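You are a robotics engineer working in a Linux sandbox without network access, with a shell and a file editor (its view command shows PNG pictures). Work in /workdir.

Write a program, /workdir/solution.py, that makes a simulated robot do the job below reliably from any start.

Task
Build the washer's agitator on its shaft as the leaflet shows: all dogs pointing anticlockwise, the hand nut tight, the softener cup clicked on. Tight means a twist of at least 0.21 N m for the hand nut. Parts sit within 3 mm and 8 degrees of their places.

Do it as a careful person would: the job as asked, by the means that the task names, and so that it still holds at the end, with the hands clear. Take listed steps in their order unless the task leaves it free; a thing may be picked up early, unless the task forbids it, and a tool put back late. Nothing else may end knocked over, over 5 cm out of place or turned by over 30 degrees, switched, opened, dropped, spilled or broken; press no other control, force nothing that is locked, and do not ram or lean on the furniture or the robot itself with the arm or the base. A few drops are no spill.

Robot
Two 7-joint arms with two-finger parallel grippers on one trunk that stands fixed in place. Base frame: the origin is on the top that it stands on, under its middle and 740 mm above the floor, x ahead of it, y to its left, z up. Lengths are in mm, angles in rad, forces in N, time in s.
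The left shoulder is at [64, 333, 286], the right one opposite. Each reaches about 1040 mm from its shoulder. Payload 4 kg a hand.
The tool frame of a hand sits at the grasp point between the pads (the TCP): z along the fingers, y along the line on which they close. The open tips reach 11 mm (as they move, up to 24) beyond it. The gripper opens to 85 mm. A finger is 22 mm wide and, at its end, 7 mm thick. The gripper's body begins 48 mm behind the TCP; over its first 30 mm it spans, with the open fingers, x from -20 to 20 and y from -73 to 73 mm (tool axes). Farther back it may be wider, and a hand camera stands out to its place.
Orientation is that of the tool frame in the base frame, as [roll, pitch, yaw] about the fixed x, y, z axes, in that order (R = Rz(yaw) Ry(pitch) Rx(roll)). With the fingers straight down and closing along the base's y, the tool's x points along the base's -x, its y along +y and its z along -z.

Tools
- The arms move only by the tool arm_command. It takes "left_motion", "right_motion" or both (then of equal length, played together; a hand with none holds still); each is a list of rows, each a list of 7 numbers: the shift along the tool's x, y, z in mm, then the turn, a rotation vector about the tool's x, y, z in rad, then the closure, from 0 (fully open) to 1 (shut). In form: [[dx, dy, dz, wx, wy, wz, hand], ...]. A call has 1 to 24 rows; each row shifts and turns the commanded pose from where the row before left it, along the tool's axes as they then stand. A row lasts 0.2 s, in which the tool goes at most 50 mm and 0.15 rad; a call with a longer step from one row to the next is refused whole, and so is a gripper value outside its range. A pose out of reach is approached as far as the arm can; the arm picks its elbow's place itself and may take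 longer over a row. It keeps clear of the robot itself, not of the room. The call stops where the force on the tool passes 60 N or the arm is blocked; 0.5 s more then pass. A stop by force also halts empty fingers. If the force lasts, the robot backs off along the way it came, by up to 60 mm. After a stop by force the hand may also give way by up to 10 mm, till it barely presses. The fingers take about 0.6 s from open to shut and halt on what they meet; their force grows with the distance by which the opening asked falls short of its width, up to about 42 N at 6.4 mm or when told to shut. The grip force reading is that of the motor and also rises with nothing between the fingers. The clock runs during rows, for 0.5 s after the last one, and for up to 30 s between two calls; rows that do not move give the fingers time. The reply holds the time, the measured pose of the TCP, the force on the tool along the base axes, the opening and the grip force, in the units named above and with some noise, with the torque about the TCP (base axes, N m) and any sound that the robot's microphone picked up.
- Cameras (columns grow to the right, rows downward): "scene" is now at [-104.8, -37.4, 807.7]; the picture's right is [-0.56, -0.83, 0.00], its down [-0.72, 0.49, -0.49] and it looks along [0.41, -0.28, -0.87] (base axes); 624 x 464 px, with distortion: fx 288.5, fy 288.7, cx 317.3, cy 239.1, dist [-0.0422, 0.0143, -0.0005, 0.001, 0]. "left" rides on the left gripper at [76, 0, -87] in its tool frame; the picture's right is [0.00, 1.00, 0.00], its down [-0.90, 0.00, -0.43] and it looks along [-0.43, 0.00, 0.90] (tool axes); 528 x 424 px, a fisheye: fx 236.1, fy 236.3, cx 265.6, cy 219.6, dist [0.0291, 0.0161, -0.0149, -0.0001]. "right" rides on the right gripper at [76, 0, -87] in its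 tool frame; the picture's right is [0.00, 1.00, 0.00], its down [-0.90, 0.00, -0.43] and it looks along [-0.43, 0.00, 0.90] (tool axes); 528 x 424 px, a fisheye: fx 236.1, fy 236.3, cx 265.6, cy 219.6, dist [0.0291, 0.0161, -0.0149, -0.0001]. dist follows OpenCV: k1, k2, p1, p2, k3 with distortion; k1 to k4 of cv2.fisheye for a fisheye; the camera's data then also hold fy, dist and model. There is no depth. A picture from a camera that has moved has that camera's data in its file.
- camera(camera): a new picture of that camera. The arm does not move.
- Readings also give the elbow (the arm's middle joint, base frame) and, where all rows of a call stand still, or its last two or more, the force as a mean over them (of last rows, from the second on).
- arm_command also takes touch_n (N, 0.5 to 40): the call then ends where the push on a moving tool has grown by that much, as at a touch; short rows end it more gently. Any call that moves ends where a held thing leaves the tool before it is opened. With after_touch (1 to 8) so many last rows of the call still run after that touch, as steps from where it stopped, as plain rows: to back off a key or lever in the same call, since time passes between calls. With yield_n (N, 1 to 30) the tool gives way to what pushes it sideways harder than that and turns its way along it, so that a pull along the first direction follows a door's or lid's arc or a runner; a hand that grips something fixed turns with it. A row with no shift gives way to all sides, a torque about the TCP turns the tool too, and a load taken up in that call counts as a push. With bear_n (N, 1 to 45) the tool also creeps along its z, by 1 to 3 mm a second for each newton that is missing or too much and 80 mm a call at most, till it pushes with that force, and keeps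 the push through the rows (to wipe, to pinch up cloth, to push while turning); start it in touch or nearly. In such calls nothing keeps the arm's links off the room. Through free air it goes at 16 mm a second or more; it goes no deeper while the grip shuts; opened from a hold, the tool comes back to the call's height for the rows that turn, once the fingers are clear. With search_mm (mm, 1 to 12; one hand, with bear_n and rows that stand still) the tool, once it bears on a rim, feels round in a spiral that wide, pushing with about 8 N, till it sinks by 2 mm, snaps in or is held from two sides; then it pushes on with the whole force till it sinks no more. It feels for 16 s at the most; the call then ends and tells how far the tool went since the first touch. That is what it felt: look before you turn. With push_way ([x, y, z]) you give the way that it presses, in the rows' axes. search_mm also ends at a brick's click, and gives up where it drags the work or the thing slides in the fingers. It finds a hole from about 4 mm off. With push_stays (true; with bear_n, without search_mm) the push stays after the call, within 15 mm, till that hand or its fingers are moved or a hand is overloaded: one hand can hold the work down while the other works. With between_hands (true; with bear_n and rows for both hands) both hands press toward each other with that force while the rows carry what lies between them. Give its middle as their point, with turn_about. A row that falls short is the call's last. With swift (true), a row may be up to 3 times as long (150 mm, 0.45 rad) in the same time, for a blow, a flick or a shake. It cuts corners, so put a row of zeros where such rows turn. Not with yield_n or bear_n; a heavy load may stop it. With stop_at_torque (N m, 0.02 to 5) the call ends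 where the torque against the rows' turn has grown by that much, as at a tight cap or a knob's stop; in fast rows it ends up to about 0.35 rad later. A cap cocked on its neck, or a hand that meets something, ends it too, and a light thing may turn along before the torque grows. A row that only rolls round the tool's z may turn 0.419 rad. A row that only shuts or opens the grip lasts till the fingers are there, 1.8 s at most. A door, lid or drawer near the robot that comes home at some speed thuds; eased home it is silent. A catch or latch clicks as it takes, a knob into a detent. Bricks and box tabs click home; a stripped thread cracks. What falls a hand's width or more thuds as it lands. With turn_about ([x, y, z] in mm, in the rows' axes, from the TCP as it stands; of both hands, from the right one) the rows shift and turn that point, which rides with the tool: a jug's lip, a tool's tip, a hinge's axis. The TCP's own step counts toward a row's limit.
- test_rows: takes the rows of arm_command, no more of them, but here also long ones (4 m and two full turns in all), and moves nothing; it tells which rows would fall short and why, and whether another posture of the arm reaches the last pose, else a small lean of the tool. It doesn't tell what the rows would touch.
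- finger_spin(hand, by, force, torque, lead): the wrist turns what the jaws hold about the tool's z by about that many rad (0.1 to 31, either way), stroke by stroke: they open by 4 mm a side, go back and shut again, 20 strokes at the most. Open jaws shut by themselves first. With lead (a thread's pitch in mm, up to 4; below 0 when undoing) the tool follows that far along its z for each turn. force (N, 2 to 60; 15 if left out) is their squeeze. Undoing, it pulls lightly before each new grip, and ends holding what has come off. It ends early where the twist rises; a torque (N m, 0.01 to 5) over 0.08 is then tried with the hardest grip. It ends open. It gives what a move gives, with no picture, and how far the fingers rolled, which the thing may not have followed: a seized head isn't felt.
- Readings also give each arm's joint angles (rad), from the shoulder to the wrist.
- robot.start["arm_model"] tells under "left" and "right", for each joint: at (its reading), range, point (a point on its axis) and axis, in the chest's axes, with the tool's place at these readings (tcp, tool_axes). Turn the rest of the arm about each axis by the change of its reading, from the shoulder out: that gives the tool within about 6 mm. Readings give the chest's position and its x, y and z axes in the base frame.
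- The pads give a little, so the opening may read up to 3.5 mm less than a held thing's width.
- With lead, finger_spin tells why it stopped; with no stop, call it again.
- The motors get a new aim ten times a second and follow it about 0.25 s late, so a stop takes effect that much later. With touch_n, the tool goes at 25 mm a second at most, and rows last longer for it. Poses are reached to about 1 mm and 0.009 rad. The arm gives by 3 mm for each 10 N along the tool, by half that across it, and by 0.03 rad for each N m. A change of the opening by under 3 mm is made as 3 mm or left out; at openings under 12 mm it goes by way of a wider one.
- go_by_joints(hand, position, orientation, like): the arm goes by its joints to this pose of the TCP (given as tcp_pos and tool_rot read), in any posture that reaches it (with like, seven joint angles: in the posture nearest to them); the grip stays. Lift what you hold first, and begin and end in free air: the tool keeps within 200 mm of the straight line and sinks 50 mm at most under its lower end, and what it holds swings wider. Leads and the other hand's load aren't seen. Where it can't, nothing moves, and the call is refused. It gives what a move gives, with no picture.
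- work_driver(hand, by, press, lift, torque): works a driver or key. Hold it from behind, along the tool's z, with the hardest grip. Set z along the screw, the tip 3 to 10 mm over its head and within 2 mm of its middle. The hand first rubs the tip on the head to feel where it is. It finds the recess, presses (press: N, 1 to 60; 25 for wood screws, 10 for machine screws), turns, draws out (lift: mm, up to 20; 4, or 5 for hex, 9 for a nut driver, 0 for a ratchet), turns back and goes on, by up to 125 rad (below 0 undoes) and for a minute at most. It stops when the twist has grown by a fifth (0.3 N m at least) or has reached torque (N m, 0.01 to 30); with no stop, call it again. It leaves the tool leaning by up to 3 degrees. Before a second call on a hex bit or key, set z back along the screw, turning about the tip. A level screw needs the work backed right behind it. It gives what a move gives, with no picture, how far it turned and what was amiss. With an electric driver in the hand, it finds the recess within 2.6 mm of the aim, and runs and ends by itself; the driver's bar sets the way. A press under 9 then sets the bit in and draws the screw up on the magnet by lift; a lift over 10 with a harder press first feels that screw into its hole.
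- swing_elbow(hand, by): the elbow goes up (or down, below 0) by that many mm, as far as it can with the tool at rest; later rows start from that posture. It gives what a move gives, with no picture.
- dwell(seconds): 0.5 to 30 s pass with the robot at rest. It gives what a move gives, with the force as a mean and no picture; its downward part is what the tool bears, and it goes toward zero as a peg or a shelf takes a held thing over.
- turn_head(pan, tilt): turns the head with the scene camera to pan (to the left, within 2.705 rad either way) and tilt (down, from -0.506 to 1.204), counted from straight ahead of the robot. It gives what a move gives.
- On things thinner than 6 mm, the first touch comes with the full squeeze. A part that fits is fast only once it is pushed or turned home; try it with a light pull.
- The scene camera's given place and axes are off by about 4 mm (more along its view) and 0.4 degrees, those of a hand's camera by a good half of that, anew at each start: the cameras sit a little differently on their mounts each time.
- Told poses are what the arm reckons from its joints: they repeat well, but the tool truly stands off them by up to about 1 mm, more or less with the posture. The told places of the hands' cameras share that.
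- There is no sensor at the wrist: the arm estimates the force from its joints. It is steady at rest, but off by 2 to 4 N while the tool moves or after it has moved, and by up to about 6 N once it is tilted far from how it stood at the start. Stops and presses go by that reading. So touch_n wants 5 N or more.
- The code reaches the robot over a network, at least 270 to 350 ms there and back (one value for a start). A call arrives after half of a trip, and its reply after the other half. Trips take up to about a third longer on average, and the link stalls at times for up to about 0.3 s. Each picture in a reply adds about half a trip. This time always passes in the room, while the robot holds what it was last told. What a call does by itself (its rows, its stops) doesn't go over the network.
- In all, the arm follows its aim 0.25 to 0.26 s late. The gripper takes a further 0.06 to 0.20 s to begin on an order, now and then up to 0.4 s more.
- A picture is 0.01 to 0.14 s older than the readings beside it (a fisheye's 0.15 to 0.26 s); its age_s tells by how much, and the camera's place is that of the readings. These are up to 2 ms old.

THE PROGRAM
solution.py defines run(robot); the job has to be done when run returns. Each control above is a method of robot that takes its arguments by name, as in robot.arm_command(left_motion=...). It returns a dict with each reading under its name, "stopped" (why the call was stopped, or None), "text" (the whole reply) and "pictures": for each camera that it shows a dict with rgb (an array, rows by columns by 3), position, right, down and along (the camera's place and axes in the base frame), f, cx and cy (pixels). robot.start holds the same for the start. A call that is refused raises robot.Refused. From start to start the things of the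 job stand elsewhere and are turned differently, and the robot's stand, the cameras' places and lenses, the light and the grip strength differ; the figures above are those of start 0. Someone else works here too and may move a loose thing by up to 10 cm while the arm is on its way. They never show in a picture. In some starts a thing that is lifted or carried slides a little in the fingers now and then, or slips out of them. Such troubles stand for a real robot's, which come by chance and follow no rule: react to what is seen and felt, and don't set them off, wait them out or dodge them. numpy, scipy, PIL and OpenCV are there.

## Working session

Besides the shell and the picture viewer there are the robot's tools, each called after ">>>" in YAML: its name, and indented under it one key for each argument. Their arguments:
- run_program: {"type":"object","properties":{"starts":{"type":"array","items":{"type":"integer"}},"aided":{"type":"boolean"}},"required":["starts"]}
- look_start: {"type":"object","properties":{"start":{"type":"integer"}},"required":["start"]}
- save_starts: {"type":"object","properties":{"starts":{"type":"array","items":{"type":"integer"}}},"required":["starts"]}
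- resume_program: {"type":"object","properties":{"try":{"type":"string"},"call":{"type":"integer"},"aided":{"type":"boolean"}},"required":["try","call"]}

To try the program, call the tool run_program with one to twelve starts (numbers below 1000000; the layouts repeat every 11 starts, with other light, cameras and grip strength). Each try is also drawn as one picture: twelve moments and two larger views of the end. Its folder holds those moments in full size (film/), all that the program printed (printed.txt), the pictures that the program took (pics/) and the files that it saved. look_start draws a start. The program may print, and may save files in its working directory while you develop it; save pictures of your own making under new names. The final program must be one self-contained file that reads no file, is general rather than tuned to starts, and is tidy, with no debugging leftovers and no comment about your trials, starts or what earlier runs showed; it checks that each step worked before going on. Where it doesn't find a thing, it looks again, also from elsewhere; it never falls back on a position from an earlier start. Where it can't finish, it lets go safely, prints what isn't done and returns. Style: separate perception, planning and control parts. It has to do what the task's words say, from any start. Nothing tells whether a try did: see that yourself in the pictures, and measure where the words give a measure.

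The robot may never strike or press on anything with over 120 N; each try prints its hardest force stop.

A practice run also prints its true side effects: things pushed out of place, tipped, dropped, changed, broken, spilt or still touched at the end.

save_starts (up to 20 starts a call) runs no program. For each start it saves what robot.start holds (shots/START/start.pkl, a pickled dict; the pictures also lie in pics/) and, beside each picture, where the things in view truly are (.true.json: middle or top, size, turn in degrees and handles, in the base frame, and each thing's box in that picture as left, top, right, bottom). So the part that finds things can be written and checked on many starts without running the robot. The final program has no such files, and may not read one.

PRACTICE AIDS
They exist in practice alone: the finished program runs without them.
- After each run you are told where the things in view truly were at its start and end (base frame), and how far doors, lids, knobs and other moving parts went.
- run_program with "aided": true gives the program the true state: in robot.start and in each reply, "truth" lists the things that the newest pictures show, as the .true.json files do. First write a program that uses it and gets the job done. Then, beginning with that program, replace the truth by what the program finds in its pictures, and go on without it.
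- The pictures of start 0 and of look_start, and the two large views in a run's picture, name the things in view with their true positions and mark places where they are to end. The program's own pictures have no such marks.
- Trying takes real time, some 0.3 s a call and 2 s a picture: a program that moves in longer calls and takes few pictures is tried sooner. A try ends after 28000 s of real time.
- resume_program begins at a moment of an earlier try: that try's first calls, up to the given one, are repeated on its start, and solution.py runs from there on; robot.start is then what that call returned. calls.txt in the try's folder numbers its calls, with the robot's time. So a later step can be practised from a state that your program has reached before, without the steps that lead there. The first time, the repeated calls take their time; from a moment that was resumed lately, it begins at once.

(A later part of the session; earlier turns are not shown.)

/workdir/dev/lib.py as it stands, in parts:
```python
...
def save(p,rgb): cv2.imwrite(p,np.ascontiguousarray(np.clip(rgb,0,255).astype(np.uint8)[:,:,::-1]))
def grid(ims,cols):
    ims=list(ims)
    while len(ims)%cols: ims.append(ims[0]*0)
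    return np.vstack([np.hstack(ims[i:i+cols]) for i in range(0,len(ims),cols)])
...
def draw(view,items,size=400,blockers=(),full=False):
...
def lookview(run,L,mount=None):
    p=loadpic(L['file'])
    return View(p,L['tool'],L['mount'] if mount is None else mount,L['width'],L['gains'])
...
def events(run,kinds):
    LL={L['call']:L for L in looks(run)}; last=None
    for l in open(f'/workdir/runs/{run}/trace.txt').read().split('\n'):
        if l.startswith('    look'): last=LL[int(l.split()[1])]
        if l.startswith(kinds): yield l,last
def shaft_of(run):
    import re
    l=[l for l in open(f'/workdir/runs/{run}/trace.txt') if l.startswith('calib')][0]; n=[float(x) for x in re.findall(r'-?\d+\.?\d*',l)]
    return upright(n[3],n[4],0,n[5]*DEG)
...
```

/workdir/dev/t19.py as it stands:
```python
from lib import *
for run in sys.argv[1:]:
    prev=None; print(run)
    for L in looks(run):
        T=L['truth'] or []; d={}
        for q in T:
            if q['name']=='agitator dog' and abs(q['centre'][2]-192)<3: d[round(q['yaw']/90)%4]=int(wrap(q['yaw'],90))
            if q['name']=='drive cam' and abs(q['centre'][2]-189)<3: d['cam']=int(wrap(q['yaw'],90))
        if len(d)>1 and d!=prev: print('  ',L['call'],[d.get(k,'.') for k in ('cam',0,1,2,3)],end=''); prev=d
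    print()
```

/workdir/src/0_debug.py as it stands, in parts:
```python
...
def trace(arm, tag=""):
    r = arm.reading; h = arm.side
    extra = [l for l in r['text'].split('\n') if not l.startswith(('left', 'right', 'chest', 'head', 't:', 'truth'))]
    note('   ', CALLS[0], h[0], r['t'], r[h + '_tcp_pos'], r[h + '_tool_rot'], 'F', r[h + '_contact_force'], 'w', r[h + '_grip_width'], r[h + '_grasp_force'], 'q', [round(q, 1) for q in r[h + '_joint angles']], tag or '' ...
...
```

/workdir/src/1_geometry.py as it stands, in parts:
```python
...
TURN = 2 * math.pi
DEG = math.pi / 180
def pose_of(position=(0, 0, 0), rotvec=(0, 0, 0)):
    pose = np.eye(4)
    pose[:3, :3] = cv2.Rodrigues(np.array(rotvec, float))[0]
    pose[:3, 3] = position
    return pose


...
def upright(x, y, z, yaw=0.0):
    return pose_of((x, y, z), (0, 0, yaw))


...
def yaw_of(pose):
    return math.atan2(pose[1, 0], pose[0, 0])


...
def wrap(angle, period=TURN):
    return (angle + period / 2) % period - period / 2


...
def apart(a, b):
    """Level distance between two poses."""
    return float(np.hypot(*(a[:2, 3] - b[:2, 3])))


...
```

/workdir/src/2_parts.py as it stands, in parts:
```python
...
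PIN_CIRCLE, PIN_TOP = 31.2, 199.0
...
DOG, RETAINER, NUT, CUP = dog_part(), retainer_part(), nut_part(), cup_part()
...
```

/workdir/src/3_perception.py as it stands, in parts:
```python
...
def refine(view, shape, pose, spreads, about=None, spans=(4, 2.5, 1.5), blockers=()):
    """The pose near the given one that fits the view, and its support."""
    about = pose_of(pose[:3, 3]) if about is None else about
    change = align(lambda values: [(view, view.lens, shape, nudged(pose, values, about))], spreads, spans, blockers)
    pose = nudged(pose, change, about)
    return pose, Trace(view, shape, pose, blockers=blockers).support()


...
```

```bash
cd /workdir; for s in 14 16 19 21; do echo "== $s"; grep -v '^    ' runs/026_start$s/trace.txt | grep -v '^map' | cut -c1-200 | head -75; done; grep -h "left the tool" runs/026*/trace.txt | cut -c1-200
```

```text
== 14
calibration [-0.59 -1.45 -1.6 ] [ 199.9  -250.03] -0.03 0.89
approach vaned base right [ 164.9 -662.4  174.3] -75 0.0 True
grip vaned base [-5.60e-01  1.50e-01  1.74e+02] -110.8 0.83 moved [-0.17  0.15]
carry [209, 209, 209, 209, 209, 209, 209, 209, 209, 209, 209, 209, 209, 209, 209, 209, 209, 209, 209, 209, 209, 209, 209, 209, 209, 209, 209, 420, 420, 420, 420, 420, 420, 420, 420, 420, 420, 420, 420
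SETBACK the part slipped out of the fingers
approach vaned base right [ 165.3 -661.4  174.3] -75 0.0 True
grip vaned base [ -0.51  -0.19 173.8 ] -108.4 0.81 moved [-0.39  0.36]
carry [209, 209, 209, 209, 209, 209, 209, 209, 209, 209, 209, 209, 209, 209, 209, 209, 209, 209, 209, 209, 209, 209, 209, 209, 209, 209, 209, 420, 420, 420, 420, 420, 420, 420, 420, 420, 420, 420, 420
lowered vaned base [-0.2 -0.5  0. ] 12.0 True
confirm vaned base [0.1 0.1 0. ] 4.6 0.87
approach thrust ring right [ 410.3 -283.2   21.8] 15 0.1 True
grip thrust ring [-2.00e-02  1.30e-01  2.19e+01] 14.8 0.94 moved [-0.16 -0.32]
carry [57, 57, 57, 57, 81, 99, 99, 117, 117, 166, 268, 268, 268, 268, 268]
lowered thrust ring [-0.6 -0.3 74.7] 163.7 True
confirm thrust ring [-0.3  0.4 -0.3] 0.0 0.95
approach auger right [186.5 -20.6 100.4] 75 0.1 True
SETBACK the fingers did not close on the auger
approach auger right [145.8 -33.2 100.4] 75 0.0 True
grip auger [  0.5   45.23 100.13] 74.7 0.79 moved [ 0.06 -0.25]
carry [135, 159, 177, 177, 195, 195, 212, 292, 346, 346, 346, 346, 346, 346]
lowered auger [0.3 0.5 0.1] 97.1 True
confirm auger [0.1 1.4 0.3] 0.0 0.93
approach drive cam right [376.5 -31.   37.7] 45 0.0 True
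grip drive cam [ 0.24  0.23 37.7 ] -25.0 0.83 moved [ 0.18 -0.33]
carry [73, 73, 73, 73, 73, 73, 73, 73, 73, 73, 97, 115, 220, 244, 284, 284, 284, 284, 284, 284]
lowered drive cam [ 0.3 -0.2 -0. ] 177.0 True
confirm drive cam [ 0.2 -0.   0.1] -0.9 0.84
searched [('hand nut', [390.0, -169.0], 1.0), ('retainer', [387.0, -426.0], 1.0), ('softener cup', [8.0, 137.0], 0.87), ('dog', [392.0, 185.0], 0.99), ('dog', [420.0, 94.0], 0.82), ('dog', [341.0, 124
approach dog right [415.3  88.3  34.5] 53 0.1 True
grip dog [-0.32  0.13 34.5 ] 89.5 0.8 moved [-0.19  0.01]
carry [70, 70, 70, 70, 70, 70, 70, 70, 70, 70, 70, 70, 70, 70, 70, 70, 83, 102, 102, 126, 126, 126, 173, 175, 175, 231, 251, 251, 280, 280, 280]
SETBACK the part slipped out of the fingers
approach dog right [392.4 192.5  34.5] 91 0.6 True
grip dog [-0.55  0.09 34.5 ] -89.8 0.96 moved [ 0.41 -0.41]
carry [70, 70, 70, 70, 70, 70, 70, 70, 70, 70, 70, 70, 70, 70, 70, 70, 94, 102, 143, 175, 175, 178, 207, 207, 207, 217, 217, 217, 231, 241, 251, 270, 270]
lowered dog [ 0.3  0.6 -0.2] 182.8 True
confirm dog [-0.8  0.1 -1.5] 1.1 0.96
approach dog right [248.9 -49.6  34.5] 97 0.7 True
grip dog [-0.74  0.17 35.1 ] 87.6 0.67 moved [-0.19 -0.32]
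carry [70, 70, 70, 70, 70, 70, 70, 102, 102, 126, 126, 170, 175, 175, 231, 252, 252, 281, 281, 281]
lowered dog [-0.3 -0.6 -0.5] 182.5 True
confirm dog [-0.   0.5 -0.7] 1.6 0.88
approach dog right [348.1 125.4  34.5] 16 0.7 True
grip dog [-0.41 -0.09 34.8 ] -90.1 0.98 moved [-0.64  0.3 ]
carry [70, 70, 70, 70, 70, 70, 70, 70, 70, 70, 70, 70, 70, 70, 94, 102, 175, 217, 241, 251, 281, 281, 281, 281, 281]
SETBACK the part slipped out of the fingers
searched [('hand nut', [390.0, -169.0], 1.0), ('retainer', [387.0, -426.0], 1.0), ('softener cup', [8.0, 137.0], 0.87), ('dog', [357.0, 8.0], 1.0), ('dog', [380.0, -10.0], 0.68)]
approach dog right [372.5  -8.3  34.5] -12 9.9 True
not there [('hand nut', [390.0, -169.0], 1.0), ('retainer', [387.0, -426.0], 1.0), ('softener cup', [8.0, 137.0], 0.87), ('dog', [357.0, 8.0], 1.0)]
searched [('hand nut', [390.0, -169.0], 1.0), ('retainer', [387.0, -426.0], 1.0), ('softener cup', [8.0, 137.0], 0.87), ('dog', [357.0, 8.0], 1.0), ('dog', [377.0, -8.0], 0.66)]
approach dog right [383.7 -11.2  34.5] -24 1.2 True
not there [('hand nut', [390.0, -169.0], 1.0), ('retainer', [387.0, -426.0], 1.0), ('softener cup', [8.0, 137.0], 0.87), ('dog', [357.0, 8.0], 1.0)]
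searched [('hand nut', [390.0, -169.0], 1.0), ('retainer', [387.0, -426.0], 1.0), ('softener cup', [8.0, 137.0], 0.87), ('dog', [357.0, 8.0], 1.0), ('dog', [379.0, -10.0], 0.62)]
approach dog right [371.9  -8.3  34.5] -14 9.8 True
not there [('hand nut', [390.0, -169.0], 1.0), ('retainer', [387.0, -426.0], 1.0), ('softener cup', [8.0, 137.0], 0.87), ('dog', [357.0, 8.0], 1.0)]
searched [('hand nut', [390.0, -169.0], 1.0), ('retainer', [387.0, -426.0], 1.0), ('softener cup', [8.0, 137.0], 0.87), ('dog', [357.0, 8.0], 1.0), ('dog', [379.0, -10.0], 0.62)]
approach dog right [372.1  -8.2  34.5] -13 9.9 True
not there [('hand nut', [390.0, -169.0], 1.0), ('retainer', [387.0, -426.0], 1.0), ('softener cup', [8.0, 137.0], 0.87), ('dog', [357.0, 8.0], 1.0)]
searched [('hand nut', [390.0, -169.0], 1.0), ('retainer', [387.0, -426.0], 1.0), ('softener cup', [8.0, 137.0], 0.87), ('dog', [357.0, 8.0], 1.0), ('dog', [379.0, -10.0], 0.68)]
approach dog right [371.7  -8.   34.5] -13 10.7 True
not there [('hand nut', [390.0, -169.0], 1.0), ('retainer', [387.0, -426.0], 1.0), ('softener cup', [8.0, 137.0], 0.87), ('dog', [357.0, 8.0], 1.0)]
searched [('hand nut', [390.0, -169.0], 1.0), ('retainer', [387.0, -426.0], 1.0), ('softener cup', [8.0, 137.0], 0.87), ('dog', [357.0, 8.0], 1.0), ('dog', [379.0, -10.0], 0.59)]
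approach dog right [372.3  -7.9  34.5] -14 9.5 True
not there [('hand nut', [390.0, -169.0], 1.0), ('retainer', [387.0, -426.0], 1.0), ('softener cup', [8.0, 137.0], 0.87), ('dog', [357.0, 8.0], 1.0)]
SETBACK the dog was not where it had been seen
searched [('hand nut', [390.0, -169.0], 1.0), ('retainer', [387.0, -426.0], 1.0), ('softener cup', [8.0, 137.0], 0.87), ('dog', [357.0, 8.0], 1.0), ('dog', [379.0, -10.0], 0.66)]
approach dog right [372.2  -8.3  34.5] -14 9.4 True
not there [('hand nut', [390.0, -169.0], 1.0), ('retainer', [387.0, -426.0], 1.0), ('softener cup', [8.0, 137.0], 0.87), ('dog', [357.0, 8.0], 1.0)]
searched [('hand nut', [390.0, -169.0], 1.0), ('retainer', [387.0, -426.0], 1.0), ('softener cup', [8.0, 137.0], 0.87), ('dog', [357.0, 8.0], 1.0), ('dog', [379.0, -10.0], 0.62)]
approach dog right [372.2  -8.7  34.5] -11 10.5 True
not there [('hand nut', [390.0, -169.0], 1.0), ('retainer', [387.0, -426.0], 1.0), ('softener cup', [8.0, 137.0], 0.87), ('dog', [357.0, 8.0], 1.0)]
searched [('hand nut', [390.0, -169.0], 1.0), ('retainer', [387.0, -426.0], 1.0), ('softener cup', [8.0, 137.0], 0.87), ('dog', [357.0, 8.0], 1.0), ('dog', [379.0, -10.0], 0.7)]
approach dog right [372.   -8.5  34.5] -12 10.5 True
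not there [('hand nut', [390.0, -169.0], 1.0), ('retainer', [387.0, -426.0], 1.0), ('softener cup', [8.0, 137.0], 0.87), ('dog', [357.0, 8.0], 1.0)]
searched [('hand nut', [390.0, -169.0], 1.0), ('retainer', [387.0, -426.0], 1.0), ('softener cup', [8.0, 137.0], 0.87), ('dog', [357.0, 8.0], 1.0), ('dog', [380.0, -10.0], 0.66)]
== 16
calibration [ 0.7  -0.64 -1.79] [ 200.02 -249.9 ] 0.08 0.86
searched [('drive cam', [361.0, -70.0], 0.85), ('dog', [368.0, -267.0], 1.0), ('thrust ring', [359.0, -353.0], 0.92), ('softener cup', [164.0, 180.0], 0.86), ('dog', [233.0, -72.0], 0.96), ('auger', [
approach vaned base right [ 204.7 -592.5  174.3] -60 0.0 True
grip vaned base [  0.49   0.48 173.8 ] -95.3 0.8 moved [-0.23 -0.06]
carry [209, 209, 209, 209, 209, 209, 209, 209, 209, 209, 209, 209, 209, 209, 209, 209, 209, 209, 420, 420, 420, 420, 420, 420, 420, 420, 420, 420, 420, 420, 420, 429, 429]
lowered vaned base [  0.7   0.5 203.6] 215.6 False
recheck None
lowered vaned base [-0.4  0.   0.1] 12.1 True
confirm vaned base [0.5 0.3 1.4] -4.9 0.81
approach thrust ring right [ 359.4 -353.4   21.8] 0 0.1 True
grip thrust ring [-0.47  0.39 21.  ] -0.1 0.74 moved [-0.38 -0.43]
carry [56, 56, 56, 81, 99, 99, 99, 117, 117, 117, 166, 267, 267, 267, 267, 267]
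lowered thrust ring [-0.   0.2 75.4] 164.4 True
confirm thrust ring [-0.  -0.1 -0.2] 0.0 0.97
approach auger right [171.9 -50.1 100.4] 75 0.1 True
grip auger [ -0.94 -44.51 100.28] 74.9 0.8 moved [-0.33 -0.57]
carry [233, 233, 233, 161, 179, 179, 197, 197, 197, 212, 294, 294, 346, 346, 346, 346, 346, 346, 346, 346]
lowered auger [ 1.1 -0.2 -0.3] 96.7 True
confirm auger [ 1.1 -0.8  0.7] 0.0 0.92
approach drive cam right [363.  -70.8  37.7] 45 0.1 True
grip drive cam [-0.21  0.1  38.1 ] 28.7 0.75 moved [ 0.1  -0.18]
carry [73, 73, 73, 73, 99, 116, 221, 245, 245, 284, 284, 284, 284, 284, 284]
lowered drive cam [-0.1 -0.1 -0.1] 176.9 True
confirm drive cam [-0.4 -0.4 -0.1] -0.8 0.76
approach dog right [316.5 151.8  34.5] 71 0.2 True
grip dog [ 0.21  0.05 34.9 ] 89.2 0.77 moved [ 0.27 -0.02]
carry [70, 70, 70, 70, 70, 70, 70, 70, 70, 70, 70, 70, 70, 70, 70, 70, 70, 70, 70, 103, 103, 103, 127, 127, 127, 174, 175, 175, 175, 231, 251, 251, 281, 281, 281]
lowered dog [-0.1 -0.  -0.6] 182.4 True
confirm dog [-0.7 -0.2 -1.5] -4.9 0.93
SETBACK the dog is not seen in its seat
confirm dog [ 0.1 -0.4 -1.1] 0.8 1.0
confirm dog [ 0.2 -0.4 -1.1] 0.8 1.0
approach dog right [233.  -79.4  34.5] 92 0.6 True
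grip dog [ 0.24  0.11 34.9 ] 89.6 0.75 moved [-0.43  0.15]
carry [70, 70, 75, 103, 154, 175, 207, 207, 218, 242, 251, 271, 271]
lowered dog [ 0.8 -0.3 -0.4] 182.6 True
confirm dog [ 0.  -0.7 -1.5] -4.9 0.95
SETBACK the dog is not seen in its seat
confirm dog [ 0.3  0.6 -0.9] 0.8 0.92
confirm dog [ 0.3  0.6 -1. ] 0.9 0.9
approach dog right [ 368.6 -259.5   34.5] 82 1.2 True
grip dog [-0.23  0.22 35.  ] -91.2 0.87 moved [ 0.1  -0.32]
carry [70, 70, 70, 95, 103, 113, 127, 135, 175, 218, 218, 231, 242, 251, 271, 271]
lowered dog [0.1 0.5 0. ] 183.0 True
confirm dog [-0.8 -0.2 -1.3] -0.2 0.96
approach dog right [ 249.6 -112.9   40.3] 11 47.4 False
SETBACK the fingers did not close on the dog
approach dog right [ 248.8 -112.9   40.3] -171 49.1 False
SETBACK the fingers did not close on the dog
approach dog left [ 247.8 -112.9   40.3] 9 48.0 False
not there [('retainer', [428.0, -520.0], 1.0), ('hand nut', [402.0, -169.0], 0.97), ('softener cup', [164.0, 179.0], 0.84), ('dog', [232.0, -112.0], 0.9)]
approach dog right [ 247.2 -109.    40.3] 12 47.4 False
SETBACK the fingers did not close on the dog
approach dog right [ 242.1 -109.5   40.3] -168 49.2 False
SETBACK the fingers did not close on the dog
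approach dog left [ 239.3 -110.1   40.3] 11 48.1 False
SETBACK the fingers did not close on the dog
approach dog left [ 241.4 -110.6   40.3] -169 48.5 False
not there [('retainer', [428.0, -520.0], 1.0), ('hand nut', [402.0, -169.0], 0.97), ('softener cup', [164.0, 179.0], 0.84), ('dog', [217.0, -116.0], 1.0)]
approach dog right [ 231.8 -112.4   40.3] 14 47.4 False
SETBACK the fingers did not close on the dog
approach dog right [ 235.2 -111.2   40.3] -166 49.2 False
SETBACK the fingers did not close on the dog
approach dog right [ 231.8 -113.6   40.3] -170 49.1 False
SETBACK the fingers did not close on the dog
approach dog right [ 226.3 -113.1   40.3] -171 49.1 False
SETBACK the fingers did not close on the dog
approach dog left [ 225.1 -113.8   40.3] 6 48.0 False
not there [('retainer', [428.0, -520.0], 1.0), ('hand nut', [402.0, -169.0], 0.97), ('softener cup', [164.0, 179.0], 0.84), ('dog', [211.0, -113.0], 0.91)]
approach dog right [ 226.4 -110.5   40.3] -170 49.1 False
SETBACK the fingers did not close on the dog
approach dog right [ 221.7 -110.4   40.3] -169 49.1 False
SETBACK the fingers did not close on the dog
approach dog right [ 218.  -106.5   40.3] -169 49.1 False
SETBACK the fingers did not close on the dog
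== 19
calibration [-0.11  0.68  6.35] [ 200.05 -250.39] -0.24 0.83
approach vaned base right [ 204.7 -543.8  174.3] -60 0.1 True
grip vaned base [ -0.37  -0.5  173.7 ] -67.9 0.73 moved [ 0.05 -0.25]
carry [209, 209, 209, 209, 209, 209, 209, 209, 209, 209, 209, 209, 209, 420, 420, 420, 420, 420, 420, 420, 420, 420, 420, 420, 429, 429]
lowered vaned base [ 0.  -0.1  1.9] 13.9 False
confirm vaned base [ 0.1 -0.4  0.3] 2.0 0.81
approach thrust ring right [ 394.1 -279.4   21.8] 15 0.1 True
grip thrust ring [-0.44  0.08 22.2 ] 15.0 0.84 moved [-0.34 -0.3 ]
carry [57, 57, 57, 81, 99, 99, 117, 117, 166, 268, 268, 268, 268, 268]
lowered thrust ring [-0.5 -0.1 74.7] 163.7 True
confirm thrust ring [ 0.4 -0.3 -0.6] 0.0 0.97
approach auger right [150.1 -65.1 100.4] 75 0.1 True
grip auger [2.0000e-02 4.5210e+01 1.0008e+02] 75.1 0.71 moved [ 0.37 -0.87]
carry [178, 178, 196, 208, 292, 292, 346, 346, 346, 346, 346, 346]
lowered auger [-0.1  0.1 -0.2] 96.8 True
confirm auger [-0.5  0.5 -0.3] 0.0 0.73
approach drive cam right [359.3 -30.3  37.7] 45 0.0 True
grip drive cam [-0.21 -0.38 38.1 ] 28.8 0.71 moved [-0.47 -0.25]
carry [73, 73, 73, 73, 73, 73, 97, 115, 220, 244, 244, 284, 284, 284, 284, 284, 284]
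lowered drive cam [-0.4  0.  -0.3] 176.7 True
confirm drive cam [0.8 0.1 1.8] 0.3 0.8
approach dog right [ 389.4 -155.2   34.5] 29 0.0 True
grip dog [-0.53 -0.1  34.6 ] 90.9 0.64 moved [-0.23 -0.2 ]
carry [70, 70, 70, 70, 70, 102, 126, 174, 216, 253, 253, 271, 271, 271]
lowered dog [ 0.6  0.5 -0.2] 182.8 True
confirm dog [-0.3  0.4 -1.1] -1.2 0.95
approach dog right [305.1 132.9  34.5] 26 0.6 True
grip dog [-0.23 -0.23 34.8 ] 89.9 0.67 moved [-0.59 -0.04]
carry [70, 70, 70, 70, 70, 70, 70, 70, 70, 70, 70, 70, 70, 70, 70, 70, 70, 84, 134, 174, 198, 217, 241, 253, 271, 271]
lowered dog [ 0.9  0.  -0.8] 182.2 True
confirm dog [-0.2  0.1  0. ] -0.4 1.0
approach dog right [328.4  79.7  34.5] 141 1.5 True
grip dog [-0.23 -0.18 34.3 ] -90.0 0.89 moved [0.06 0.06]
carry [69, 69, 69, 69, 69, 69, 69, 69, 69, 69, 69, 69, 69, 69, 69, 94, 142, 177, 216, 230, 243, 253, 270, 270]
lowered dog [-0.1  0.4 -0.4] 182.6 True
confirm dog [ 0.   0.  -0.7] 1.6 1.0
approach dog left [ 67.6 -63.2  36.8] -93 42.8 False
not there [('softener cup', [123.0, 194.0], 0.85), ('retainer', [394.0, -464.0], 1.0), ('dog', [68.0, -62.0], 0.96), ('hand nut', [403.0, 168.0], 1.0)]
searched [('softener cup', [123.0, 194.0], 0.85), ('retainer', [394.0, -464.0], 1.0), ('hand nut', [403.0, 168.0], 1.0), ('dog', [69.0, -61.0], 0.85)]
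approach dog left [ 68.5 -62.5  36.8] -94 43.1 False
not there [('softener cup', [123.0, 194.0], 0.85), ('retainer', [394.0, -464.0], 1.0), ('hand nut', [403.0, 168.0], 1.0), ('dog', [69.0, -61.0], 0.85)]
searched [('softener cup', [123.0, 194.0], 0.85), ('retainer', [394.0, -464.0], 1.0), ('hand nut', [403.0, 168.0], 1.0), ('dog', [68.0, -62.0], 0.84)]
approach dog left [ 68.  -62.8  36.8] -91 42.4 False
not there [('softener cup', [123.0, 194.0], 0.85), ('retainer', [394.0, -464.0], 1.0), ('hand nut', [403.0, 168.0], 1.0), ('dog', [68.0, -62.0], 0.84)]
searched [('softener cup', [123.0, 194.0], 0.85), ('retainer', [394.0, -464.0], 1.0), ('hand nut', [403.0, 168.0], 1.0), ('dog', [68.0, -61.0], 0.85)]
approach dog left [ 68.  -62.   36.8] -94 44.1 False
not there [('softener cup', [123.0, 194.0], 0.85), ('retainer', [394.0, -464.0], 1.0), ('hand nut', [403.0, 168.0], 1.0), ('dog', [68.0, -61.0], 0.85)]
searched [('softener cup', [123.0, 194.0], 0.85), ('retainer', [394.0, -464.0], 1.0), ('hand nut', [403.0, 168.0], 1.0), ('dog', [69.0, -61.0], 0.9)]
approach dog left [ 68.6 -62.1  36.8] -91 42.4 False
not there [('softener cup', [123.0, 194.0], 0.85), ('retainer', [394.0, -464.0], 1.0), ('hand nut', [403.0, 168.0], 1.0), ('dog', [69.0, -61.0], 0.9)]
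searched [('softener cup', [123.0, 194.0], 0.85), ('retainer', [394.0, -464.0], 1.0), ('hand nut', [403.0, 168.0], 1.0), ('dog', [68.0, -61.0], 0.89)]
approach dog left [ 68.1 -61.8  36.8] -92 43.8 False
not there [('softener cup', [123.0, 194.0], 0.85), ('retainer', [394.0, -464.0], 1.0), ('hand nut', [403.0, 168.0], 1.0), ('dog', [68.0, -61.0], 0.89)]
SETBACK the dog was not where it had been seen
searched [('softener cup', [123.0, 194.0], 0.85), ('retainer', [394.0, -464.0], 1.0), ('hand nut', [403.0, 168.0], 1.0), ('dog', [69.0, -61.0], 0.88)]
approach dog left [ 69.  -62.3  36.8] -89 41.1 False
not there [('softener cup', [123.0, 194.0], 0.85), ('retainer', [394.0, -464.0], 1.0), ('hand nut', [403.0, 168.0], 1.0), ('dog', [69.0, -61.0], 0.88)]
searched [('softener cup', [123.0, 194.0], 0.85), ('retainer', [394.0, -464.0], 1.0), ('hand nut', [403.0, 168.0], 1.0), ('dog', [68.0, -61.0], 0.86)]
approach dog left [ 68.4 -61.8  36.8] -91 43.0 False
not there [('softener cup', [123.0, 194.0], 0.85), ('retainer', [394.0, -464.0], 1.0), ('hand nut', [403.0, 168.0], 1.0), ('dog', [68.0, -61.0], 0.86)]
searched [('softener cup', [123.0, 194.0], 0.85), ('retainer', [394.0, -464.0], 1.0), ('hand nut', [403.0, 168.0], 1.0), ('dog', [69.0, -61.0], 0.88)]
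approach dog left [ 68.5 -62.   36.8] -92 43.0 False
not there [('softener cup', [123.0, 194.0], 0.85), ('retainer', [394.0, -464.0], 1.0), ('hand nut', [403.0, 168.0], 1.0), ('dog', [69.0, -61.0], 0.88)]
searched [('softener cup', [123.0, 194.0], 0.85), ('retainer', [394.0, -464.0], 1.0), ('hand nut', [403.0, 168.0], 1.0), ('dog', [69.0, -61.0], 0.85)]
approach dog left [ 68.6 -62.2  36.8] -91 42.2 False
not there [('softener cup', [123.0, 194.0], 0.85), ('retainer', [394.0, -464.0], 1.0), ('hand nut', [403.0, 168.0], 1.0), ('dog', [69.0, -61.0], 0.85)]
searched [('softener cup', [123.0, 194.0], 0.85), ('retainer', [394.0, -464.0], 1.0), ('hand nut', [403.0, 168.0], 1.0), ('dog', [69.0, -62.0], 0.85)]
approach dog left [ 68.5 -62.6  36.8] -94 43.0 False
not there [('softener cup', [123.0, 194.0], 0.85), ('retainer', [394.0, -464.0], 1.0), ('hand nut', [403.0, 168.0], 1.0), ('dog', [69.0, -62.0], 0.85)]
searched [('softener cup', [123.0, 194.0], 0.85), ('retainer', [394.0, -464.0], 1.0), ('hand nut', [403.0, 168.0], 1.0), ('dog', [69.0, -62.0], 0.88)]
approach dog left [ 69.  -62.7  36.8] -92 41.8 False
not there [('softener cup', [123.0, 194.0], 0.85), ('retainer', [394.0, -464.0], 1.0), ('hand nut', [403.0, 168.0], 1.0), ('dog', [69.0, -62.0], 0.88)]
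SETBACK the dog was not where it had been seen
searched [('softener cup', [123.0, 194.0], 0.85), ('retainer', [394.0, -464.0], 1.0), ('hand nut', [403.0, 168.0], 1.0), ('dog', [68.0, -61.0], 0.81)]
approach dog left [ 68.3 -62.3  36.8] -96 44.1 False
== 21
calibration [ 0.76  1.3  -1.3 ] [ 199.71 -250.25] 0.06 0.88
approach vaned base right [ 188.2 -578.4  174.3] -60 0.0 True
grip vaned base [ 9.000e-02 -7.800e-01  1.731e+02] -134.4 0.77 moved [0.29 0.2 ]
carry [208, 208, 208, 208, 208, 208, 208, 208, 208, 208, 208, 208, 208, 208, 208, 208, 208, 208, 419, 419, 419, 419, 419, 419, 419, 419, 419, 419, 419, 419, 428, 428]
lowered vaned base [-0.1 -0.2  0. ] 12.0 True
confirm vaned base [ 0.4 -0.2 -0.1] -0.8 0.87
approach thrust ring right [ 394.2 -274.    21.8] 15 0.1 True
grip thrust ring [ 0.13  0.09 22.5 ] 15.0 0.91 moved [0.04 0.26]
carry [58, 58, 58, 82, 99, 99, 117, 117, 166, 268, 268, 268, 268, 268]
lowered thrust ring [-0.   0.1 74.6] 163.6 True
confirm thrust ring [ 0.4  0.  -0.7] 0.0 0.95
approach auger right [183.2 -14.7 100.4] 75 0.1 True
grip auger [ -0.82 -44.63 100.07] 74.9 0.77 moved [-0.25 -0.23]
carry [233, 233, 135, 135, 135, 135, 135, 139, 140, 140, 140, 159, 159, 177, 177, 195, 195, 211, 292, 346, 346, 346, 346, 346, 346]
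lowered auger [ 0.5 -0.1  0.5] 97.5 False
confirm auger [ 0.9 -0.3  0.9] 0.0 0.94
approach drive cam right [364.5 -63.   37.7] 45 0.1 True
grip drive cam [-0.2   0.05 37.8 ] -32.6 0.81 moved [ 0.12 -0.47]
carry [73, 73, 73, 73, 97, 115, 221, 245, 245, 284, 284, 284, 284, 284, 284]
lowered drive cam [-0.  -0.2 15.7] 192.7 False
recheck None
lowered drive cam [ 0.  0. -0.] 177.0 True
confirm drive cam [0.2 0.7 1.5] 0.4 0.81
approach dog right [361.3 140.3  34.5] 114 1.0 True
grip dog [-0.4  -0.12 34.5 ] 91.3 0.74 moved [-0.09 -0.36]
carry [70, 70, 70, 70, 70, 70, 70, 70, 70, 70, 70, 70, 70, 70, 70, 70, 70, 70, 70, 103, 103, 103, 127, 127, 127, 171, 174, 175, 217, 252, 252, 271, 271, 271]
lowered dog [-0.2 -0.1 -0.5] 182.5 True
confirm dog [ 0.   0.3 -0.3] 0.1 0.88
approach dog right [264.9  30.1  34.5] 129 1.2 True
grip dog [-0.23 -0.06 34.5 ] 90.7 0.77 moved [ 0.32 -0.33]
carry [70, 70, 70, 70, 70, 70, 70, 70, 70, 70, 70, 103, 165, 175, 207, 217, 241, 252, 271, 271]
lowered dog [ 0.4  0.4 -0.5] 182.5 True
confirm dog [ 0.1  0.1 -0.6] 0.5 0.95
approach dog right [287.5 153.6  34.5] 146 1.4 True
grip dog [ 0.23  0.05 34.8 ] 89.4 0.77 moved [-0.05 -0.44]
carry [70, 70, 70, 70, 70, 70, 70, 70, 70, 70, 70, 70, 70, 70, 70, 70, 70, 70, 70, 70, 70, 70, 83, 110, 144, 165, 175, 178, 189, 207, 218, 218, 250, 253, 281, 281, 281, 281, 281]
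lowered dog [ 0.3 -0.5 -0.5] 182.5 True
confirm dog [ 0.4 -0.  -0.1] 0.4 0.84
approach dog right [ 213.1 -102.3   34.5] 4 7.2 True
grip dog [-0.52 -0.16 34.5 ] -90.1 1.0 moved [-0.61  0.2 ]
carry [135, 154, 165, 175, 175, 178, 189, 199, 207, 207, 217, 231, 243, 252, 271, 271]
lowered dog [ 0.8  0.8 -0.8] 182.2 True
confirm dog [ 0.1 -0.1 -1. ] -0.8 1.0
dog check (array([-0. , -0.6, -0.9]), 0.8, 1.0) -90
dog check (array([ 1. , -0.2, -0.2]), -0.2, 0.98) 0
dog check (array([ 0.1, -0.3, -0.6]), -0.2, 0.91) -180
dog check (array([ 1.2,  0.4, -0.7]), -0.2, 1.0) 90
searched [('softener cup', [120.0, 194.0], 0.94), ('hand nut', [271.0, -56.0], 1.0), ('retainer', [404.0, -519.0], 1.0)]
approach retainer right [ 403.6 -518.9   29.7] -30 0.0 True
grip retainer [-0.44 -0.27 28.6 ] -30.0 0.78 moved [-0.32  0.16]
carry [64, 64, 64, 64, 64, 64, 64, 64, 88, 88, 88, 88, 106, 106, 106, 106, 212, 212, 212, 212, 236, 236, 236, 244, 247, 247, 247, 247, 247, 275, 275, 275, 275, 275]
lowered retainer [-0.2  0.2 14.2] 215.7 False
recheck None
lowered retainer [ 0.1 -0.1 14.1] 215.6 False
lowered retainer [-0.9  0.6 -0.1] 201.4 True
confirm retainer [-0.5  0.6  0.1] 0.0 0.72
approach hand nut right [271.2 -56.   27.7] 45 0.1 True
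grip hand nut [-0.91  0.03 27.6 ] 45.0 1.0 moved [-0.95 -0.68]
carry [63, 63, 63, 63, 87, 103, 135, 210, 210, 248, 248, 274, 274, 274, 274]
lowered hand nut [ 0.8  0.6 12.4] 229.9 False
recheck None
lowered hand nut [-0.5 -0.6 11.2] 228.7 False
spin 17.453 False
spin 15.708 False
spin 9.652 True
confirm hand nut [0.1 0.8 0. ] 0.0 0.86
approach softener cup right [119.8 193.7  99.2] 60 0.4 True
grip softener cup [-0.15  0.16 98.8 ] 59.9 0.76 moved [0.49 0.28]
carry [134, 134, 134, 134, 134, 134, 134, 134, 134, 134, 134, 134, 134, 134, 134, 134, 134, 134, 134, 134, 158, 158, 176, 176, 282, 282, 314, 319, 319, 348, 348, 348, 348, 348, 348]
SETBACK the part slipped out of the fingers
approach softener cup right [232.8  87.7  99.2] 75 0.1 True
grip softener cup [-0.11 -0.11 98.8 ] 60.0 0.75 moved [0.22 0.53]
carry [134, 134, 134, 134, 134, 134, 134, 134, 134, 134, 134, 158, 158, 176, 176, 282, 306, 319, 319, 348, 348, 348, 348, 348, 348]
lowered softener cup [-0.1  0.   3.1] 187.1 False
confirm softener cup [-0.4  0.   0.9] 0.0 0.82
    55 r 107.1 [190.5, -618.6, 209.0] [3.14, -0.004, -1.145] F [1.2, 0.0, -0.5] w 0.0 13.9 q [-1.2, 0.1, -0.0, 2.1, 0.0, 0.9, -0.0]  stopped in row 4 (right hand): the held thing left the tool; the co
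    201 r 370.5 [387.9, -18.2, 69.9] [3.14, 0.0, 0.716] F [0.8, 1.1, 0.5] w 0.0 16.2 q [0.8, 0.6, 0.0, 1.8, -0.0, 0.7, -0.0]  stopped in row 10 (right hand): the held thing left the tool; the commande
    274 r 502.3 [315.7, -72.4, 70.3] [3.141, 0.003, 1.044] F [1.6, 1.8, -0.7] w 0.0 15.5 q [0.6, 0.5, -0.2, 2.1, 0.2, 0.5, 0.0]  stopped in row 12 (right hand): the held thing left the tool; the comma
    499 r 1079.0 [229.1, -108.7, 45.3] [-3.14, 0.339, 0.134] F [-0.2, 0.0, 1.2] w 0.0 19.9 q [0.7, 0.6, -0.0, 2.1, -0.3, 0.7, -0.4] joints stopped (right hand): the held thing left the tool; the comma
    363 r 840.0 [243.9, 55.2, 133.2] [-3.14, -0.007, 0.866] F [0.2, 1.1, 2.2] w 0.0 29.0 q [1.1, 0.5, 0.0, 1.8, -0.0, 0.8, -0.2]  stopped in row 12 (right hand): the held thing left the tool; the comm
```

```bash
cd /workdir; python3 - <<'E'
import re
L=open('runs/026_start16/trace.txt').read().split('\n')
i=[k for k,l in enumerate(L) if l.startswith('approach dog right [ 249.6')][0]
print('\n'.join(l[:210] for l in L[i:i+32]))
E
cd dev; python3 t19.py 026_start19 026_start16 026_start14 026_start21; cat > t25.py <<'E'
from lib import *
run='026_start16'; sh=shaft_of(run); ims=[]
for l,L in events(run,'confirm dog'):
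    v=lookview(run,L); pins=[sh@upright(0,0,0,j*TURN/4)@pose_of((PIN_CIRCLE,0,183)) for j in range(4)]; seat=min(pins,key=lambda p:apart(p,L['tool']))
    if '-4.9' in l:
        for t in (-5,0,5):
            P,m=refine(v,DOG.shape,seat@upright(0,0,0,t*DEG),(.7,.7,2,0,0,.1),spans=(3,2,1.5)); print(t,(P-seat)[:3,3].round(1),round(wrap(yaw_of(P)-yaw_of(seat))/DEG,1),m); ims.append(draw(v,[(DOG.shape,P)],380))
save('../tmp/a.png',grid(ims,3))
E
python3 t25.py
```

```text
approach dog right [ 249.6 -112.9   40.3] 11 47.4 False
    261 r 468.0 [249.1, -112.9, 319.8] [3.141, 0.345, 0.187] F [0.0, 1.1, 1.3] w 18.0 0.0 q [0.7, 0.2, -0.0, 1.7, -0.2, 1.6, -0.5] joints
    262 r 469.5 [249.0, -113.0, 319.8] [-3.14, 0.344, 0.187] F [0.0, 1.0, 1.4] w 25.2 0.0 q [0.7, 0.2, -0.0, 1.7, -0.2, 1.6, -0.5] 
    263 r 471.1 [249.9, -112.8, 139.6] [3.138, 0.354, 0.187] F [-0.1, 0.1, 0.8] w 25.2 0.1 q [0.7, 0.4, -0.0, 2.0, -0.2, 1.0, -0.4] 
    look 265
    266 r 474.5 [249.6, -113.0, 140.5] [3.14, 0.349, 0.187] F [-0.1, 0.0, 1.1] w 25.2 0.0 q [0.7, 0.4, -0.0, 2.0, -0.2, 1.0, -0.4] 
    267 r 475.5 [249.0, -112.7, 140.1] [3.14, 0.349, 0.154] F [0.5, 1.3, 1.5] w 25.2 0.2 q [0.7, 0.4, -0.0, 2.0, -0.2, 1.0, -0.4] 
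    268 r 479.7 [248.7, -113.0, 60.6] [3.14, 0.351, 0.153] F [0.0, 0.3, 0.6] w 25.2 0.1 q [0.6, 0.6, -0.0, 2.1, -0.2, 0.8, -0.3] {'touch_n': 8.0}
    269 r 481.5 [248.7, -113.3, 40.4] [3.14, 0.351, 0.153] F [0.0, 0.1, 1.2] w 25.2 0.1 q [0.6, 0.6, -0.0, 2.1, -0.2, 0.7, -0.3] {'touch_n': 8.0}
    270 r 482.9 [249.4, -112.9, 41.8] [-3.142, 0.347, 0.153] F [0.8, 0.2, 4.5] w 0.0 14.4 q [0.6, 0.6, -0.0, 2.1, -0.2, 0.7, -0.3] 
SETBACK the fingers did not close on the dog
    271 r 484.2 [248.3, -112.3, 40.6] [-3.142, 0.347, 0.153] F [-0.5, 0.8, 0.4] w 10.1 0.0 q [0.6, 0.6, -0.0, 2.1, -0.2, 0.7, -0.3] 
    272 r 487.4 [249.3, -113.3, 280.4] [-3.142, 0.346, 0.153] F [0.7, 0.3, 1.0] w 10.1 0.0 q [0.6, 0.2, -0.0, 1.8, -0.2, 1.5, -0.5] 
    look 274
approach dog right [ 248.8 -112.9   40.3] -171 49.1 False
    275 r 499.6 [248.7, -112.7, 320.5] [-3.138, -0.347, -2.988] F [-0.5, 1.1, 0.7] w 10.1 0.0 q [0.6, 0.2, -0.1, 1.7, -0.2, 1.6, 2.6] joints
    276 r 501.0 [248.7, -112.7, 320.3] [-3.138, -0.349, -2.988] F [-0.5, 1.1, 0.7] w 24.7 0.1 q [0.6, 0.2, -0.1, 1.7, -0.2, 1.6, 2.6] 
    277 r 502.6 [248.9, -113.1, 140.4] [-3.142, -0.353, -2.985] F [0.1, 0.9, 1.6] w 24.7 0.1 q [0.6, 0.4, -0.1, 2.0, -0.2, 1.0, 2.7] 
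    look 279
    280 r 506.0 [249.0, -113.0, 140.3] [3.14, -0.349, -2.985] F [0.0, 1.3, 1.5] w 24.7 0.1 q [0.6, 0.4, -0.1, 2.0, -0.2, 1.0, 2.7] 
    281 r 507.0 [247.7, -112.6, 140.4] [3.14, -0.349, -2.985] F [-0.1, 1.2, 1.2] w 24.7 0.2 q [0.6, 0.4, -0.1, 2.0, -0.2, 1.0, 2.7] 
    282 r 511.0 [247.1, -113.2, 60.7] [3.141, -0.351, -2.985] F [1.1, 0.8, 2.4] w 24.7 0.0 q [0.6, 0.6, -0.1, 2.1, -0.2, 0.8, 2.8] {'touch_n': 8.0}
    283 r 512.0 [248.2, -112.6, 60.2] [3.14, -0.349, -2.985] F [0.4, -0.1, 2.6] w 24.7 0.1 q [0.6, 0.6, -0.1, 2.1, -0.2, 0.8, 2.8] 
    284 r 513.9 [248.0, -112.7, 40.3] [3.14, -0.351, -2.985] F [0.7, 2.0, 1.4] w 24.7 0.0 q [0.6, 0.7, -0.1, 2.1, -0.2, 0.7, 2.8] {'touch_n': 8.0}
    285 r 515.5 [248.2, -112.6, 40.9] [3.14, -0.349, -2.984] F [1.0, 3.2, 3.4] w 0.0 19.5 q [0.6, 0.7, -0.1, 2.1, -0.2, 0.7, 2.8] 
SETBACK the fingers did not close on the dog
    286 r 516.9 [248.8, -112.6, 41.4] [3.14, -0.349, -2.984] F [1.1, 2.1, 6.1] w 9.6 0.1 q [0.6, 0.7, -0.1, 2.1, -0.2, 0.7, 2.8] 
    287 r 520.3 [247.6, -112.9, 279.6] [3.14, -0.347, -2.985] F [0.0, 1.3, 1.9] w 10.1 0.1 q [0.6, 0.2, -0.1, 1.8, -0.1, 1.5, 2.6] 
    look 289
approach dog left [ 247.8 -112.9   40.3] 9 48.0 False
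    290 r 523.5 [247.8, -112.8, 278.9] [3.14, -0.349, -2.984] F [-0.1, 1.5, 2.3] w 10.1 0.0 q [0.6, 0.2, -0.1, 1.8, -0.1, 1.5, 2.6] 
    291 r 532.2 [330.3, -580.2, 420.4] [3.142, 0.002, -0.784] F [0.3, 1.3, 0.2] w 10.1 0.1 q [-0.7, 0.1, 0.0, 1.4, -0.0, 1.7, -0.0] joints
026_start19
   182 [0, '.', '.', '.', -1]   206 [0, 14, '.', '.', -1]   236 [0, 14, 1, '.', 1]
026_start16
   188 [0, '.', '.', '.', -1]   220 [0, -1, '.', '.', -1]   258 [0, 0, -2, '.', 0]
026_start14
   232 [0, '.', 0, '.', '.']   258 [0, '.', 1, '.', -1]
026_start21
   187 [0, '.', '.', '.', 0]   211 [0, -1, '.', '.', 0]   234 [0, -1, '.', -1, 0]   259 [0, -1, -1, -1, 0]
-5 [-0.3 -0.2  0.1] -0.8 0.7625
0 [-0.3 -0.3  0.1] -0.2 0.775
5 [-0.3 -0.3  0.1] 0.3 0.775
-5 [ 0.1 -0.2  0.2] -0.9 0.7125
0 [ 0.1 -0.2  0.2] -0.3 0.725
5 [ 0.1 -0.3  0.1] 0.2 0.7125
```

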